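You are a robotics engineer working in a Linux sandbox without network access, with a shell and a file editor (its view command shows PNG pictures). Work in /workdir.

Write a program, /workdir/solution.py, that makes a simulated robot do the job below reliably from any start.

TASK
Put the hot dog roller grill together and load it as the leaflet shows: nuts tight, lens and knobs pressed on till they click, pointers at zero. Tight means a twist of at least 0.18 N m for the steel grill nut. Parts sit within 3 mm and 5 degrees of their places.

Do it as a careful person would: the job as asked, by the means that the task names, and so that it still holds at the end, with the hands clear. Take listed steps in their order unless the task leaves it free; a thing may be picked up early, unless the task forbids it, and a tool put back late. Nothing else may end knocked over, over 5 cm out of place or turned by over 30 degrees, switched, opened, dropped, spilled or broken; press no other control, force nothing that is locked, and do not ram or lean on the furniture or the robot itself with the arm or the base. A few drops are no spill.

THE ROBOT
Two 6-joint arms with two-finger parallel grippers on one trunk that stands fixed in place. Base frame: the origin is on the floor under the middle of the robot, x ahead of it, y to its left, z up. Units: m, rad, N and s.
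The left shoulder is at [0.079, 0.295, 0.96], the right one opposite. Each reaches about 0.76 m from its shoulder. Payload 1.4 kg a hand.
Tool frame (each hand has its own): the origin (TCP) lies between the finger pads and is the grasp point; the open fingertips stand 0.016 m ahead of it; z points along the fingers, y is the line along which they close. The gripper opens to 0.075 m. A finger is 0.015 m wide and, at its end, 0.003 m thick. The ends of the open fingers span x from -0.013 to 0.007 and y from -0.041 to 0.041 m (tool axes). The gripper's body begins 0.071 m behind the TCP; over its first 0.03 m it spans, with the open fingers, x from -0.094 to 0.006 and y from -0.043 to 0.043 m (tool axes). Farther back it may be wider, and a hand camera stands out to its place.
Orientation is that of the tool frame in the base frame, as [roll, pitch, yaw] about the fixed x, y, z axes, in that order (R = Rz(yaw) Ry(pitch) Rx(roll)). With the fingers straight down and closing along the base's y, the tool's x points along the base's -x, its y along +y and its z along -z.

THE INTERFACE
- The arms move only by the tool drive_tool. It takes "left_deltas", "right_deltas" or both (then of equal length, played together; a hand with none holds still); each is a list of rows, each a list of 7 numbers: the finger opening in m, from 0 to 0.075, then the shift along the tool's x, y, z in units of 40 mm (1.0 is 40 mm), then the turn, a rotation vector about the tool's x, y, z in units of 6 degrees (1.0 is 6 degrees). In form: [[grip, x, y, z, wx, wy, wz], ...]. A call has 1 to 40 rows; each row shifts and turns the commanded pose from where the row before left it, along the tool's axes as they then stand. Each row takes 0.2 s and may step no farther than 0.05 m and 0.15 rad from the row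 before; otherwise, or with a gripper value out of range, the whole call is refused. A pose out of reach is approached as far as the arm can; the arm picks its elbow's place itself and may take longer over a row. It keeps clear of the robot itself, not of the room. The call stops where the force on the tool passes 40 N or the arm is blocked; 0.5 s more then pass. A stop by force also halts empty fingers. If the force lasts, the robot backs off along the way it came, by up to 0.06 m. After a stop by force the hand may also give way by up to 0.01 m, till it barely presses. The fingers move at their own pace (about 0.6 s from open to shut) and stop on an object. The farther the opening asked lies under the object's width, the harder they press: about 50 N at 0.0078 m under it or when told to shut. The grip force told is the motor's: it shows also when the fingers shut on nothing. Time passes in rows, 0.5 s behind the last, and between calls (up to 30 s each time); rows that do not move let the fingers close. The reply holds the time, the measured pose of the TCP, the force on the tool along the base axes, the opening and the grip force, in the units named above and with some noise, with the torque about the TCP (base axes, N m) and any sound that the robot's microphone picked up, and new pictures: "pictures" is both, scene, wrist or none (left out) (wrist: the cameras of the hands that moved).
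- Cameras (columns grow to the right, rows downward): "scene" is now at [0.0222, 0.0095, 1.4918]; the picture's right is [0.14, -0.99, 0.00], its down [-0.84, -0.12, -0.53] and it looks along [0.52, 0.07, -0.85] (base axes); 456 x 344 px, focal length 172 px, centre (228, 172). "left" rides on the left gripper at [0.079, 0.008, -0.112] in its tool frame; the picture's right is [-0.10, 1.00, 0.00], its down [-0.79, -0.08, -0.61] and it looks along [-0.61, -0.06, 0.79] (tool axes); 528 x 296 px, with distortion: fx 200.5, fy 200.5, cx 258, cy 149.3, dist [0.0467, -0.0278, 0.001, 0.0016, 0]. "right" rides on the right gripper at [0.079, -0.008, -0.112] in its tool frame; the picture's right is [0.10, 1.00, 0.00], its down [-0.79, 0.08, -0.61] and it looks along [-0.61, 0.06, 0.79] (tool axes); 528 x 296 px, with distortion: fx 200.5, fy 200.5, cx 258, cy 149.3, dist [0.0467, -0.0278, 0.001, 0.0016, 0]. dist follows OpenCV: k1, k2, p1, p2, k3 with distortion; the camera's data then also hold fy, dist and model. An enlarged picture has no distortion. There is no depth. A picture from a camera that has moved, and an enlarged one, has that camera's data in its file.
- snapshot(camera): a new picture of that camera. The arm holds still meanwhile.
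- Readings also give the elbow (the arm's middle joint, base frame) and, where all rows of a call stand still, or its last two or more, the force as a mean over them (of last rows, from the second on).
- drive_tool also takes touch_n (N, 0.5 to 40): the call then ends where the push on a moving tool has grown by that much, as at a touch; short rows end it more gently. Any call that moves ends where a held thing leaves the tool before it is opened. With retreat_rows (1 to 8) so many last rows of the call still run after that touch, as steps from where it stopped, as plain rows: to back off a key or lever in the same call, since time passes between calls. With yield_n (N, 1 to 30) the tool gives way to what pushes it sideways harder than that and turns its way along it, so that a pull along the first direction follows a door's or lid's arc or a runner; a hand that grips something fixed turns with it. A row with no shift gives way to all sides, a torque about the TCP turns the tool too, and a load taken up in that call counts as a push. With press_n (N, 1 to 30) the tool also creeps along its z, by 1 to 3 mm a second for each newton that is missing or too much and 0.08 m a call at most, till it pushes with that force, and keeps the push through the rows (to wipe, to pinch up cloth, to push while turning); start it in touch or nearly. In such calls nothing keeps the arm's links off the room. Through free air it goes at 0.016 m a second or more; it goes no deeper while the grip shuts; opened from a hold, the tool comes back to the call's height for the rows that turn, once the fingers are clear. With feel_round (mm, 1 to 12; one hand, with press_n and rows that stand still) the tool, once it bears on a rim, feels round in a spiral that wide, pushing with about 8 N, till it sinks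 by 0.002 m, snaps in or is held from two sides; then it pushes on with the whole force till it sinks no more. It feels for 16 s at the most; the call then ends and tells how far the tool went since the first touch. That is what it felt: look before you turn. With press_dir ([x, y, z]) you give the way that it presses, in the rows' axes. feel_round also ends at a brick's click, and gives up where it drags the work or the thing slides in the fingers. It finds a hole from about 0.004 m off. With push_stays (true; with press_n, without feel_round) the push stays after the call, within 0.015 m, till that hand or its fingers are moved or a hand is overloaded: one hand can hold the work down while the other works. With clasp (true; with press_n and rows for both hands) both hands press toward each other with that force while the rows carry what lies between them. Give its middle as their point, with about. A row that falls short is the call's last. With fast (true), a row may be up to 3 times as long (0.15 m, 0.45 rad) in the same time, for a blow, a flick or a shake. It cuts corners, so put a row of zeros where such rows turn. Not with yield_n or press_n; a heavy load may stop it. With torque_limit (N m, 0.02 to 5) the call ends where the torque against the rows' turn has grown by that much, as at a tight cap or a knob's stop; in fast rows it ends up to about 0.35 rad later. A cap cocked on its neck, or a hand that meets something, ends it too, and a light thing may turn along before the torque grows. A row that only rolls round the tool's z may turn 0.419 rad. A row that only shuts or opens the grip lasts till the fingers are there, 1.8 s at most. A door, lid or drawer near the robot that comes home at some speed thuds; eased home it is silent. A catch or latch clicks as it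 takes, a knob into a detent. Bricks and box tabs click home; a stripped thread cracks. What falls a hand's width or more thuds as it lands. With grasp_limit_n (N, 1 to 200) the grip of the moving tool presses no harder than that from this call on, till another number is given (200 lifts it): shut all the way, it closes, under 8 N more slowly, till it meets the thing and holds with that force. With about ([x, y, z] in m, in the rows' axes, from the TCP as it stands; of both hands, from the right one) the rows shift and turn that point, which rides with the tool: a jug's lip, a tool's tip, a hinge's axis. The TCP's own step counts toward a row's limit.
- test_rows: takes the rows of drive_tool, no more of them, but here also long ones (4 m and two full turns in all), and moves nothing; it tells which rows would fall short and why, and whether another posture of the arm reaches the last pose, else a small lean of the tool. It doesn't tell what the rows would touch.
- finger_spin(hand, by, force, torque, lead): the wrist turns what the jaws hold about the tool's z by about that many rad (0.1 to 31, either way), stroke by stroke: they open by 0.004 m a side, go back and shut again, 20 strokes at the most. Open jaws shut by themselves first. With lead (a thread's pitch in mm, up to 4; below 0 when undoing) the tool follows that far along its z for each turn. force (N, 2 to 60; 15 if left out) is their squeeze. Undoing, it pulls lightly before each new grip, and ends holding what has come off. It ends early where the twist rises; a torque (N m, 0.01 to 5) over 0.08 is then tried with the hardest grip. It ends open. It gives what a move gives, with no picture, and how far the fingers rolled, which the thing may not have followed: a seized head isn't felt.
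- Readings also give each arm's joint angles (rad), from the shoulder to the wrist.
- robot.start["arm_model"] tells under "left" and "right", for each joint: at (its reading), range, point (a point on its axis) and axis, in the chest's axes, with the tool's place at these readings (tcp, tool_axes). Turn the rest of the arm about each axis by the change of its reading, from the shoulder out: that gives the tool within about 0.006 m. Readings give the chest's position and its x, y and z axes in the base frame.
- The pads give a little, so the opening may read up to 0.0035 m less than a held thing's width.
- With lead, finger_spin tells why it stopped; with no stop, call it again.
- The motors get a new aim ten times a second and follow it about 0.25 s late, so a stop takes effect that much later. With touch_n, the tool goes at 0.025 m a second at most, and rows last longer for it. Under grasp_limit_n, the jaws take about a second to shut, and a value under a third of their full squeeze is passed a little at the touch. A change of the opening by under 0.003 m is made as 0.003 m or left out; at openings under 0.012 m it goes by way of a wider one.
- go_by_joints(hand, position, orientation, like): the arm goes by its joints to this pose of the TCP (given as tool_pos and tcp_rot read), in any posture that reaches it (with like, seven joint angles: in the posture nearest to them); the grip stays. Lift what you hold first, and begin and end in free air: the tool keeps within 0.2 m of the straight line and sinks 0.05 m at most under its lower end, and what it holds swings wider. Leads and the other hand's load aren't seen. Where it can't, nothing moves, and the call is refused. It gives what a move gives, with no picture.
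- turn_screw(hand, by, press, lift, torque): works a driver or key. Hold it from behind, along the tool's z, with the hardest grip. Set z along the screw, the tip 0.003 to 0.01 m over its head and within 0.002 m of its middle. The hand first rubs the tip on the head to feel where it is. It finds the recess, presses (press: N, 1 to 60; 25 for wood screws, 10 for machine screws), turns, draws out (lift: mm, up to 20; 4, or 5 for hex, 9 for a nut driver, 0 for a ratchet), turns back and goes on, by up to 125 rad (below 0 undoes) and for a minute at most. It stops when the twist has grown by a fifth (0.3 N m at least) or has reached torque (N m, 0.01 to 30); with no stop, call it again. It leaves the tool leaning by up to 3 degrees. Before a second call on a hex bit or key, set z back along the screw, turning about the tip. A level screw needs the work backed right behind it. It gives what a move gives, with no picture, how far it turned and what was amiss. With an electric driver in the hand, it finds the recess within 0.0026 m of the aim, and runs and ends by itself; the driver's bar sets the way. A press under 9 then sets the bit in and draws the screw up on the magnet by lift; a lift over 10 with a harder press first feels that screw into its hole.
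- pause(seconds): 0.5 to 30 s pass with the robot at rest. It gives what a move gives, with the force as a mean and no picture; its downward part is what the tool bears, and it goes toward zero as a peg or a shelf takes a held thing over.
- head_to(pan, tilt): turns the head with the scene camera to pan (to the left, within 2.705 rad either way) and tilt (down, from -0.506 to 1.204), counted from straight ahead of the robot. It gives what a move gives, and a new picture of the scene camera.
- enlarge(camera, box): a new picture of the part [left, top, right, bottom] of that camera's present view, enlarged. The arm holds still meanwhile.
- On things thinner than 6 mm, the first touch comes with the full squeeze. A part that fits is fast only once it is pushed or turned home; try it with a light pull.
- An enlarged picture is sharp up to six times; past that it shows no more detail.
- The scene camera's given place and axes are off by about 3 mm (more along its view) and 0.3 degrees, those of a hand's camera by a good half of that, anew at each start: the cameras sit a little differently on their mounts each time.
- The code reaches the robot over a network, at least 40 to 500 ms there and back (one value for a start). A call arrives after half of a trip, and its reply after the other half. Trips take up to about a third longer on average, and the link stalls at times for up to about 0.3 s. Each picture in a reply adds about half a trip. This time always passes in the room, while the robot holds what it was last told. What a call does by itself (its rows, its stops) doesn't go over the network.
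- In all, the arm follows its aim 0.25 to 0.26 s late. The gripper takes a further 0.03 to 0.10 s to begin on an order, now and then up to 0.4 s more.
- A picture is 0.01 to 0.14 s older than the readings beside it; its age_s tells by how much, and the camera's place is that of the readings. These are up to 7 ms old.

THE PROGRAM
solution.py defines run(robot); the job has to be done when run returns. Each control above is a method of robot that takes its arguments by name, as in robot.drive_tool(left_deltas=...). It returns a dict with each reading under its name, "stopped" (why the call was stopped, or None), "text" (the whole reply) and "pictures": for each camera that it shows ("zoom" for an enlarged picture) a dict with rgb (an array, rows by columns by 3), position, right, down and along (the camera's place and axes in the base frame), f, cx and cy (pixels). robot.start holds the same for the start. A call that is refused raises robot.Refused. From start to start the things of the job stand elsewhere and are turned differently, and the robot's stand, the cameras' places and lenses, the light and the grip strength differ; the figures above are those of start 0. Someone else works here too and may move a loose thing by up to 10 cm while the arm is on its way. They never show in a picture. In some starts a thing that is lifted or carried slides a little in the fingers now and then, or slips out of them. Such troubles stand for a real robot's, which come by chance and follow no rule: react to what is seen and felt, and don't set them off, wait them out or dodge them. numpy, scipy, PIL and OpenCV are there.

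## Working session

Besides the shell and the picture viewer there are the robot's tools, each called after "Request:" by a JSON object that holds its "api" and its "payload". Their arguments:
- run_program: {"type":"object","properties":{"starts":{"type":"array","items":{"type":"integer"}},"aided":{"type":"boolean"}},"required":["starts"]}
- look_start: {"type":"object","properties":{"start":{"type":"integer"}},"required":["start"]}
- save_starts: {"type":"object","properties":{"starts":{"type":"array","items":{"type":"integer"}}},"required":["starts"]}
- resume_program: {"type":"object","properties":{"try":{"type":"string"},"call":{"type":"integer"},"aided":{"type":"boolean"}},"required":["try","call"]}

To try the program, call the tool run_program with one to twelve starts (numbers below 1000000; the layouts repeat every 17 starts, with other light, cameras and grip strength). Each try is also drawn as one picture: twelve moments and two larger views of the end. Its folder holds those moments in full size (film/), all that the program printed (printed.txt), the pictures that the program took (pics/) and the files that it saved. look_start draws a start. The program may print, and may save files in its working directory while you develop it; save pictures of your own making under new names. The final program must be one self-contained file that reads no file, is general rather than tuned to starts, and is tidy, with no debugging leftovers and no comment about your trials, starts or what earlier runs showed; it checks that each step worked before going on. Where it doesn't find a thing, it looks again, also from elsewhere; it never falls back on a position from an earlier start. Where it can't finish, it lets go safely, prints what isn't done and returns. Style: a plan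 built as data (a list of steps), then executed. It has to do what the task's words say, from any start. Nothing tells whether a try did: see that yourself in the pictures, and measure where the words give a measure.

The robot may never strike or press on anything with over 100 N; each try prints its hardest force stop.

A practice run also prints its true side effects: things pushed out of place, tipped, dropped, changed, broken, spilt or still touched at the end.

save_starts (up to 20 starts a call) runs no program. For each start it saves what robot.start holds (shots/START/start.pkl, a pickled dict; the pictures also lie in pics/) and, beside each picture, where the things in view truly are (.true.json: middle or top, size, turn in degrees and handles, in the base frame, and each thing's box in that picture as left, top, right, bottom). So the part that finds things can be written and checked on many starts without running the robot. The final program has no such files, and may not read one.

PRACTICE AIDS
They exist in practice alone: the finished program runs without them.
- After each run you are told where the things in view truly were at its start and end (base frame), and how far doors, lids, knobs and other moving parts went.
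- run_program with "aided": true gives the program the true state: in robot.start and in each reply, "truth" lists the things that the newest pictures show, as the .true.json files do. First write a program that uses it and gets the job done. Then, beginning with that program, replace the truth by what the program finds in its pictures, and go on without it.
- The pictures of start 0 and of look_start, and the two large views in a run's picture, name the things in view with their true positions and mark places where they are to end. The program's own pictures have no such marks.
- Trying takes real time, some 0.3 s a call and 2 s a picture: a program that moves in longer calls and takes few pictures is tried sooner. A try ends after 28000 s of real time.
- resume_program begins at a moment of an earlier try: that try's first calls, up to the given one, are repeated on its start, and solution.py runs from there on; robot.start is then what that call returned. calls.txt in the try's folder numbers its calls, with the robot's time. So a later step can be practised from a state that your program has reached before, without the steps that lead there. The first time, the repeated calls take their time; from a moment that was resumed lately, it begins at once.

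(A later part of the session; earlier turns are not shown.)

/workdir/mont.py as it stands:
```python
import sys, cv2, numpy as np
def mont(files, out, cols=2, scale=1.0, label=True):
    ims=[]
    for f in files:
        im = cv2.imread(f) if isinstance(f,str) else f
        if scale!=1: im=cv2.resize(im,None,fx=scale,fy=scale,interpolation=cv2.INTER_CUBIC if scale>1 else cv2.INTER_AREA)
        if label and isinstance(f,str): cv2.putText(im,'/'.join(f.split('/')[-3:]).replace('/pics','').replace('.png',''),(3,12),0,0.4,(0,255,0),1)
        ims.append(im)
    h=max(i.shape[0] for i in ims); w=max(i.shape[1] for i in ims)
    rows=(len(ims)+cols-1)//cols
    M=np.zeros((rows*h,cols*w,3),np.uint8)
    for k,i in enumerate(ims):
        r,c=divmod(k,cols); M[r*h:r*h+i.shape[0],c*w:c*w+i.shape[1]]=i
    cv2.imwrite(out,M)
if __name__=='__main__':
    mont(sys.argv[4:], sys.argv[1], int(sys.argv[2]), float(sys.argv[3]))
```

Request:
{"api": "run_program", "payload": {"starts": [56,57,59,69]}}

```text
start 56: the program ran to its end; ended at 1652 s after 976 calls; force stops 0; side effects: none; picture: runs/031_start56/film.png
truly, at the start (base frame, m): roller grill middle [0.42, -0.335, 0.795], turned -90.0 degrees; black drip pan middle [0.585, -0.667, 0.748], turned -57.0 degrees; grill roller middle [0.337, 0.062, 0.76], turned 3.0 degrees; grill roller middle [0.339, 0.012, 0.76], turned 3.0 degrees; grill roller middle [0.342, -0.038, 0.76], turned 3.0 degrees; grill roller middle [0.344, -0.088, 0.76], turned 3.0 degrees; grill roller middle [0.347, -0.14, 0.76], turned 3.0 degrees; axle cover middle [0.515, -0.03, 0.746], turned 3.0 degrees; axle cover middle [0.645, 0.036, 0.746], turned 152.0 degrees; splash guard middle [0.378, -0.766, 0.782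], turned 3.0 degrees; smoked wiener middle [0.384, -0.512, 0.756], turned -5.0 degrees; smoked wiener middle [0.379, -0.561, 0.756], turned -5.0 degrees; smoked wiener middle [0.374, -0.614, 0.756], turned -5.0 degrees; smoked wiener middle [0.37, -0.661, 0.756], turned -5.0 degrees; steel grill nut middle [0.241, -0.194, 0.749], turned -99.0 degrees; grill knob middle [0.242, -0.271, 0.751], turned 107.0 degrees
truly, at the end (base frame, m): roller grill middle [0.42, -0.335, 0.795], turned -90.0 degrees; black drip pan middle [0.448, -0.335, 0.793], turned -90.0 degrees; grill roller middle [0.416, -0.335, 0.816], turned 90.0 degrees; grill roller middle [0.446, -0.335, 0.816], turned -90.0 degrees; grill roller middle [0.476, -0.334, 0.816], turned -90.0 degrees; grill roller middle [0.386, -0.335, 0.816], turned 90.0 degrees; grill roller middle [0.507, -0.334, 0.816], turned -90.0 degrees; axle cover middle [0.447, -0.223, 0.831], turned -90.0 degrees; axle cover middle [0.446, -0.448, 0.831], turned 90.0 degrees; splash guard middle [0.36, -0.335, 0.825], turned -90.0 degrees; smoked wiener middle [0.401, -0.334, 0.83], turned -90.0 degrees; smoked wiener middle [0.491, -0.336, 0.83], turned -90.0 degrees; smoked wiener middle [0.461, -0.336, 0.83], turned -90.0 degrees; smoked wiener middle [0.431, -0.337, 0.83], turned -90.0 degrees; steel grill nut middle [0.446, -0.223, 0.846], turned -87.0 degrees; grill knob middle [0.332, -0.39, 0.796], turned -90.0 degrees
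#16 [1, 4, 2, 5, 2, 2, 1, 1]
#89 roller 1: the roller sits 6.6 mm and 4.3 degrees off
#121 roller 1: the roller sits 7.3 mm and 4.3 degrees off
#153 roller 1: the roller sits 7.0 mm and 4.3 degrees off
#182 roller 1: the roller sits 9.4 mm and 5.4 degrees off
#215 roller 1: the roller sits 7.3 mm and 4.4 degrees off
#242 roller 1: the roller sits 7.3 mm and 4.5 degrees off
#270 roller 1: the roller sits 6.5 mm and 3.9 degrees off
#303 roller 1: the roller sits 6.0 mm and 3.6 degrees off
#307 GAVE UP roller 1 it went wrong too often
#357 roller 3: the roller sits 10.5 mm and 4.7 degrees off
#412 roller 5: no hand gets hold of the roller
#417 roller 5: no hand gets hold of the roller
#976 END t 1652 cpu 153

start 57: the program ran to its end; ended at 1415 s after 839 calls; force stops 0; side effects: none; picture: runs/031_start57/film.png
truly, at the start (base frame, m): roller grill middle [0.57, 0.015, 0.795], turned -90.0 degrees; black drip pan middle [0.722, -0.308, 0.748], turned 22.0 degrees; grill roller middle [0.512, 0.448, 0.76], turned -7.0 degrees; grill roller middle [0.505, 0.399, 0.76], turned -7.0 degrees; grill roller middle [0.499, 0.349, 0.76], turned -7.0 degrees; grill roller middle [0.493, 0.3, 0.76], turned -7.0 degrees; grill roller middle [0.486, 0.249, 0.76], turned -7.0 degrees; axle cover middle [0.788, 0.315, 0.746], turned -7.0 degrees; axle cover middle [0.68, 0.339, 0.746], turned 178.0 degrees; splash guard middle [0.501, -0.391, 0.782], turned 3.0 degrees; smoked wiener middle [0.468, -0.174, 0.756], turned 0.0 degrees; smoked wiener middle [0.468, -0.224, 0.756], turned 0.0 degrees; smoked wiener middle [0.468, -0.277, 0.756], turned 0.0 degrees; smoked wiener middle [0.468, -0.324, 0.756], turned 0.0 degrees; steel grill nut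 middle [0.445, 0.182, 0.749], turned -116.0 degrees; grill knob middle [0.36, 0.032, 0.751], turned 139.0 degrees
truly, at the end (base frame, m): roller grill middle [0.569, 0.015, 0.795], turned -90.0 degrees; black drip pan middle [0.594, 0.012, 0.793], turned 90.0 degrees; grill roller middle [0.566, 0.014, 0.816], turned -90.0 degrees; grill roller middle [0.656, 0.014, 0.816], turned -90.0 degrees; grill roller middle [0.535, 0.015, 0.816], turned -90.0 degrees; grill roller middle [0.597, 0.014, 0.816], turned -90.0 degrees; grill roller middle [0.625, 0.016, 0.816], turned -90.0 degrees; axle cover middle [0.814, 0.308, 0.746], turned -22.0 degrees; axle cover middle [0.597, 0.126, 0.831], turned 90.0 degrees; splash guard middle [0.51, 0.014, 0.825], turned 90.0 degrees; smoked wiener middle [0.468, -0.174, 0.756], turned 0.0 degrees; smoked wiener middle [0.468, -0.224, 0.756], turned 0.0 degrees; smoked wiener middle [0.468, -0.277, 0.756], turned 0.0 degrees; smoked wiener middle [0.468, -0.324, 0.756], turned 0.0 degrees; steel grill nut middle [0.596, -0.097, 0.846], turned -156.0 degrees; grill knob middle [0.482, -0.04, 0.796], turned -91.0 degrees
#15 [1, 4, 2, 5, 2, 2, 1, 1]
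#327 right axle cover: no hand gets hold of the axle cover
#329 right axle cover: no hand gets hold of the axle cover
#331 right axle cover: no hand gets hold of the axle cover
#333 right axle cover: no hand gets hold of the axle cover
#335 right axle cover: no hand gets hold of the axle cover
#337 right axle cover: no hand gets hold of the axle cover
#339 right axle cover: no hand gets hold of the axle cover
#341 right axle cover: no hand gets hold of the axle cover
#343 GAVE UP right axle cover it went wrong too often
#819 wiener 1: no hand gets hold of the wiener
#822 wiener 1: no hand gets hold of the wiener
#824 wiener 1: no hand gets hold of the wiener
#826 wiener 1: no hand gets hold of the wiener
#828 wiener 1: no hand gets hold of the wiener
#830 wiener 1: no hand gets hold of the wiener
#832 wiener 1: no hand gets hold of the wiener
#834 wiener 1: no hand gets hold of the wiener
#836 GAVE UP wiener 1 it went wrong too often
#839 END t 1415 cpu 168

start 59: the program ran to its end; ended at 1568 s after 942 calls; force stops 0; side effects: none; picture: runs/031_start59/film.png
truly, at the start (base frame, m): roller grill middle [0.549, 0.026, 0.795], turned -89.0 degrees; black drip pan middle [0.752, -0.342, 0.748], turned -168.0 degrees; grill roller middle [0.498, 0.423, 0.76], turned -2.0 degrees; grill roller middle [0.497, 0.373, 0.76], turned -2.0 degrees; grill roller middle [0.495, 0.323, 0.76], turned -2.0 degrees; grill roller middle [0.494, 0.273, 0.76], turned -2.0 degrees; grill roller middle [0.492, 0.221, 0.76], turned -2.0 degrees; axle cover middle [0.671, 0.334, 0.746], turned -7.0 degrees; axle cover middle [0.748, 0.289, 0.746], turned -175.0 degrees; splash guard middle [0.507, -0.402, 0.782], turned -11.0 degrees; smoked wiener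 middle [0.499, -0.177, 0.756], turned 1.0 degrees; smoked wiener middle [0.5, -0.227, 0.756], turned 1.0 degrees; smoked wiener middle [0.502, -0.28, 0.756], turned 1.0 degrees; smoked wiener middle [0.503, -0.327, 0.756], turned 1.0 degrees; steel grill nut middle [0.383, 0.143, 0.749], turned -79.0 degrees; grill knob middle [0.385, 0.033, 0.751], turned 146.0 degrees
truly, at the end (base frame, m): roller grill middle [0.549, 0.026, 0.795], turned -89.0 degrees; black drip pan middle [0.575, 0.026, 0.793], turned -89.0 degrees; grill roller middle [0.515, 0.025, 0.816], turned -89.0 degrees; grill roller middle [0.545, 0.026, 0.816], turned -89.0 degrees; grill roller middle [0.636, 0.028, 0.816], turned -89.0 degrees; grill roller middle [0.605, 0.027, 0.816], turned -89.0 degrees; grill roller middle [0.575, 0.027, 0.816], turned -89.0 degrees; axle cover middle [0.572, 0.139, 0.831], turned -88.0 degrees; axle cover middle [0.579, -0.085, 0.831], turned -88.0 degrees; splash guard middle [0.489, 0.025, 0.825], turned 91.0 degrees; smoked wiener middle [0.621, 0.027, 0.83], turned 91.0 degrees; smoked wiener middle [0.59, 0.026, 0.83], turned 91.0 degrees; smoked wiener middle [0.53, 0.024, 0.83], turned 91.0 degrees; smoked wiener middle [0.56, 0.026, 0.83], turned 91.0 degrees; steel grill nut middle [0.578, -0.085, 0.846], turned -159.0 degrees; grill knob middle [0.463, -0.031, 0.796], turned -91.0 degrees
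#15 [1, 4, 2, 5, 2, 2, 1, 1]
#845 wiener 3: the wiener doesn't show in the fingers as it should
#856 wiener 3: the wiener doesn't show in the fingers as it should
#942 END t 1568 cpu 139

start 69: the program ran to its end; ended at 1844 s after 963 calls; force stops 0; side effects: none; picture: runs/031_start69/film.png
truly, at the start (base frame, m): roller grill middle [0.557, 0.015, 0.795], turned -90.0 degrees; black drip pan middle [0.757, -0.343, 0.748], turned -18.0 degrees; grill roller middle [0.477, 0.406, 0.76], turned -2.0 degrees; grill roller middle [0.475, 0.356, 0.76], turned -2.0 degrees; grill roller middle [0.473, 0.306, 0.76], turned -2.0 degrees; grill roller middle [0.471, 0.256, 0.76], turned -2.0 degrees; grill roller middle [0.469, 0.205, 0.76], turned -2.0 degrees; axle cover middle [0.647, 0.318, 0.746], turned -18.0 degrees; axle cover middle [0.747, 0.368, 0.746], turned -3.0 degrees; splash guard middle [0.496, -0.408, 0.782], turned 0.0 degrees; smoked wiener middle [0.471, -0.18, 0.756], turned 0.0 degrees; smoked wiener middle [0.472, -0.23, 0.756], turned 0.0 degrees; smoked wiener middle [0.472, -0.283, 0.756], turned 0.0 degrees; smoked wiener middle [0.472, -0.33, 0.756], turned 0.0 degrees; steel grill nut middle [0.399, 0.142, 0.749], turned 66.0 degrees; grill knob middle [0.406, 0.085, 0.751], turned 177.0 degrees
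truly, at the end (base frame, m): roller grill middle [0.557, 0.015, 0.795], turned -90.0 degrees; black drip pan middle [0.583, 0.014, 0.793], turned 89.0 degrees; grill roller middle [0.644, 0.015, 0.816], turned -90.0 degrees; grill roller middle [0.523, 0.015, 0.816], turned -91.0 degrees; grill roller middle [0.614, 0.015, 0.816], turned -91.0 degrees; grill roller middle [0.583, 0.015, 0.816], turned -90.0 degrees; grill roller middle [0.554, 0.015, 0.816], turned -91.0 degrees; axle cover middle [0.584, 0.127, 0.831], turned -90.0 degrees; axle cover middle [0.583, -0.097, 0.831], turned -91.0 degrees; splash guard middle [0.497, 0.016, 0.825], turned 90.0 degrees; smoked wiener middle [0.629, 0.014, 0.83], turned 90.0 degrees; smoked wiener middle [0.599, 0.014, 0.83], turned 90.0 degrees; smoked wiener middle [0.569, 0.016, 0.831], turned 89.0 degrees; smoked wiener middle [0.539, 0.014, 0.83], turned 89.0 degrees; steel grill nut middle [0.585, 0.127, 0.846], turned 0.0 degrees; grill knob middle [0.47, 0.071, 0.796], turned -90.0 degrees
#15 [1, 4, 2, 5, 2, 2, 1, 1]
#901 wiener 3: stopped in row 5 (right hand): the held thing left the tool; the commanded pose is now the measured one
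#963 END t 1843 cpu 126
```

```bash
cd /workdir; cat > tr.sh <<'EOF'
# usage: tr.sh RUN_START from to [extra exclude]
grep -v "${4:-  mv\| swing\|  rest\|jaws}" runs/$1/trace.txt | awk -v a=$2 -v b=$3 '{n=substr($1,2)+0} n>=a && n<=b' | grep -v "^#[0-9]* ==  *[a-z]" | cut -c1-${W:-150}
EOF
sh tr.sh 031_start56 40 125; python3 mont.py v/a.png 2 1 runs/031_start56/o_0089_check?.jpg runs/031_start56/o_0357_check?.jpg
```

```text
#53 << lower True [26.5 1.4 45.7] yaw -89.9
#53 >> feel_middle 
#57 << feel_middle True [26.9 1.1 47.1] yaw -90.0
#61 SEE r grill ok share 0.71 n 384 off [-1.5 1.5 0.6 0.4 0.1 0.0] sd [0.11 0.10 0.09 0.05 0.06 0.04] tool [1.3 -0.8 -0.7 -0.3 -0.1 -0.0] 0.7s
#62 OVER share 0.71 n 377 off [-0.1 0.1 0.2 0.1 -0.2 0.0]
#62 << check drip pan share 0.76 n 219 off [-5.3 3.2 5.5 -0.0 1.1 0.3] sd [0.15 0.79 0.26 0.14 0.20 0.12] [21.2 3.2 50.5] yaw -89.7
#62 == STEP roller 1 t 109 cpu 26
#62 >> pick roller right cost 2.2 hold [-24 0 9] tilt 0 lean 0 [-72.5 192.3 19.9] yaw 2.8
#62 >> take_hold roller right
#64 SEE r roller ok share 0.68 n 129 off [-1.6 6.2 0.1 0.2 0.1 -0.1] sd [0.22 0.12 0.63 0.39 0.30 0.12] tool [0.2 -1.2 -0.2 -0.2 -0.0 -0.0] 0.3s
#70 SEE r roller ok share 0.59 n 104 off [-1.5 0.1 0.4 0.0 0.1 0.3] sd [0.26 0.25 1.35 1.50 0.88 0.19] tool [-0.0 0.0 0.0 0.0 0.0 0.0] 0.3s
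#72 SEE r roller ok share 0.57 n 99 off [-0.1 0.8 1.7 1.7 -0.0 -0.0] sd [0.23 0.28 1.42 0.97 1.45 0.16] tool [-0.0 -0.0 0.0 0.0 0.0 -0.0] 0.3s
#72 SEE r grill ok share 0.62 n 293 off [-1.1 2.2 0.5 0.4 0.2 -0.0] sd [0.27 0.21 0.33 0.11 0.12 0.06] tool [0.7 -1.2 -0.4 -0.3 -0.1 0.0] 0.4s
#75 SEE r roller ok share 0.52 n 98 off [-0.0 0.1 0.6 -0.1 -0.1 0.0] sd [0.21 0.25 1.38 0.86 1.44 0.14] tool [0.0 0.0 0.0 0.0 -0.0 0.0] 0.3s
#75 SEE r grill ok share 0.68 n 211 off [-0.0 0.4 0.1 0.1 -0.0 0.0] sd [0.21 0.19 0.27 0.10 0.10 0.06] tool [0.1 -0.2 -0.1 -0.1 0.0 -0.0] 0.3s
#84 << lower True [86.3 1.2 77.3] yaw -90.0
#88 SEE r grill ok share 0.70 n 290 off [-0.8 0.6 0.3 0.1 0.1 0.0] sd [0.14 0.18 0.22 0.10 0.08 0.05] tool [0.6 -0.4 -0.1 -0.1 -0.1 -0.1] 0.6s
#89 OVER share 0.72 n 537 off [0.4 0.0 -0.1 0.0 -0.3 0.0]
#89 << check roller share 0.72 n 177 off [1.6 -1.9 -6.1 -4.2 -0.0 -0.7] sd [0.12 0.22 0.48 0.38 4.99 0.38] [88.1 -1.9 69.9] yaw -90.7
#89 !! roller 1: the roller sits 6.6 mm and 4.3 degrees off
#89 >> recover ((), {'keep': Kind(name='roller', count=5, shape=<<run_path>.Shape object at 0x7f5500dffa80>, colour=((0.55, 2.0), (0.9, 1.5), (1.15, 2
#93 OVER share 0.72 n 572 off [0.5 0.1 -0.1 0.1 -0.3 0.0]
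#93 >> pick roller right cost 3.5 hold [-24 0 9] tilt 0 lean 0 [88.1 -1.9 69.9] yaw -90.7
#93 >> take_hold roller right
#95 SEE r roller ok share 0.85 n 138 off [-0.1 -0.6 -1.6 -0.7 0.0 0.1] sd [0.10 0.24 0.78 0.52 4.99 0.44] tool [0.0 0.0 0.0 0.0 -0.0 0.0] 0.0s
#102 SEE r roller ok share 0.54 n 106 off [1.0 1.8 3.4 2.9 -0.0 -0.2] sd [0.35 0.29 1.32 0.88 1.50 0.30] tool [0.1 0.1 0.1 0.0 -0.0 0.0] 0.3s
#104 SEE r roller ok share 0.58 n 105 off [0.2 0.2 1.0 -0.3 -0.0 0.1] sd [0.25 0.26 1.21 0.82 1.50 0.20] tool [0.0 0.0 0.0 -0.0 -0.0 0.0] 0.3s
#104 SEE r grill ok share 0.65 n 220 off [-0.3 1.5 0.3 0.2 0.0 0.0] sd [0.23 0.23 0.33 0.12 0.10 0.06] tool [0.2 -1.1 -0.4 -0.2 -0.0 -0.0] 0.3s
#107 SEE r roller ok share 0.52 n 104 off [0.1 0.1 -0.2 0.2 -0.0 0.0] sd [0.22 0.26 1.26 0.86 1.50 0.17] tool [0.0 -0.0 -0.0 -0.0 -0.0 0.0] 0.3s
#107 SEE r grill ok share 0.72 n 216 off [-0.1 -0.2 0.1 0.1 0.0 -0.0] sd [0.19 0.18 0.24 0.09 0.09 0.05] tool [0.1 0.2 -0.1 -0.0 -0.0 0.0] 0.1s
#116 << lower True [86.1 -0.9 75.1] yaw -90.1
#120 SEE r grill ok share 0.69 n 272 off [-0.8 0.3 0.2 0.0 0.1 -0.0] sd [0.12 0.20 0.21 0.10 0.07 0.05] tool [0.6 -0.2 -0.0 -0.0 -0.1 0.0] 0.6s
#121 OVER share 0.73 n 522 off [0.4 0.1 0.0 0.1 -0.3 0.0]
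#121 << check roller share 0.70 n 172 off [1.8 -3.0 -6.4 -4.3 -0.0 -0.8] sd [0.13 0.23 0.49 0.37 4.99 0.39] [88.3 -3.0 69.6] yaw -90.8
#121 !! roller 1: the roller sits 7.3 mm and 4.3 degrees off
#121 >> recover ((), {'keep': None})
#125 OVER share 0.73 n 564 off [0.5 0.1 -0.0 0.1 -0.4 0.1]
#125 >> pick roller right cost 3.5 hold [-24 0 9] tilt 0 lean 0 [88.3 -3.0 69.6] yaw -90.8
#125 >> take_hold roller right
```

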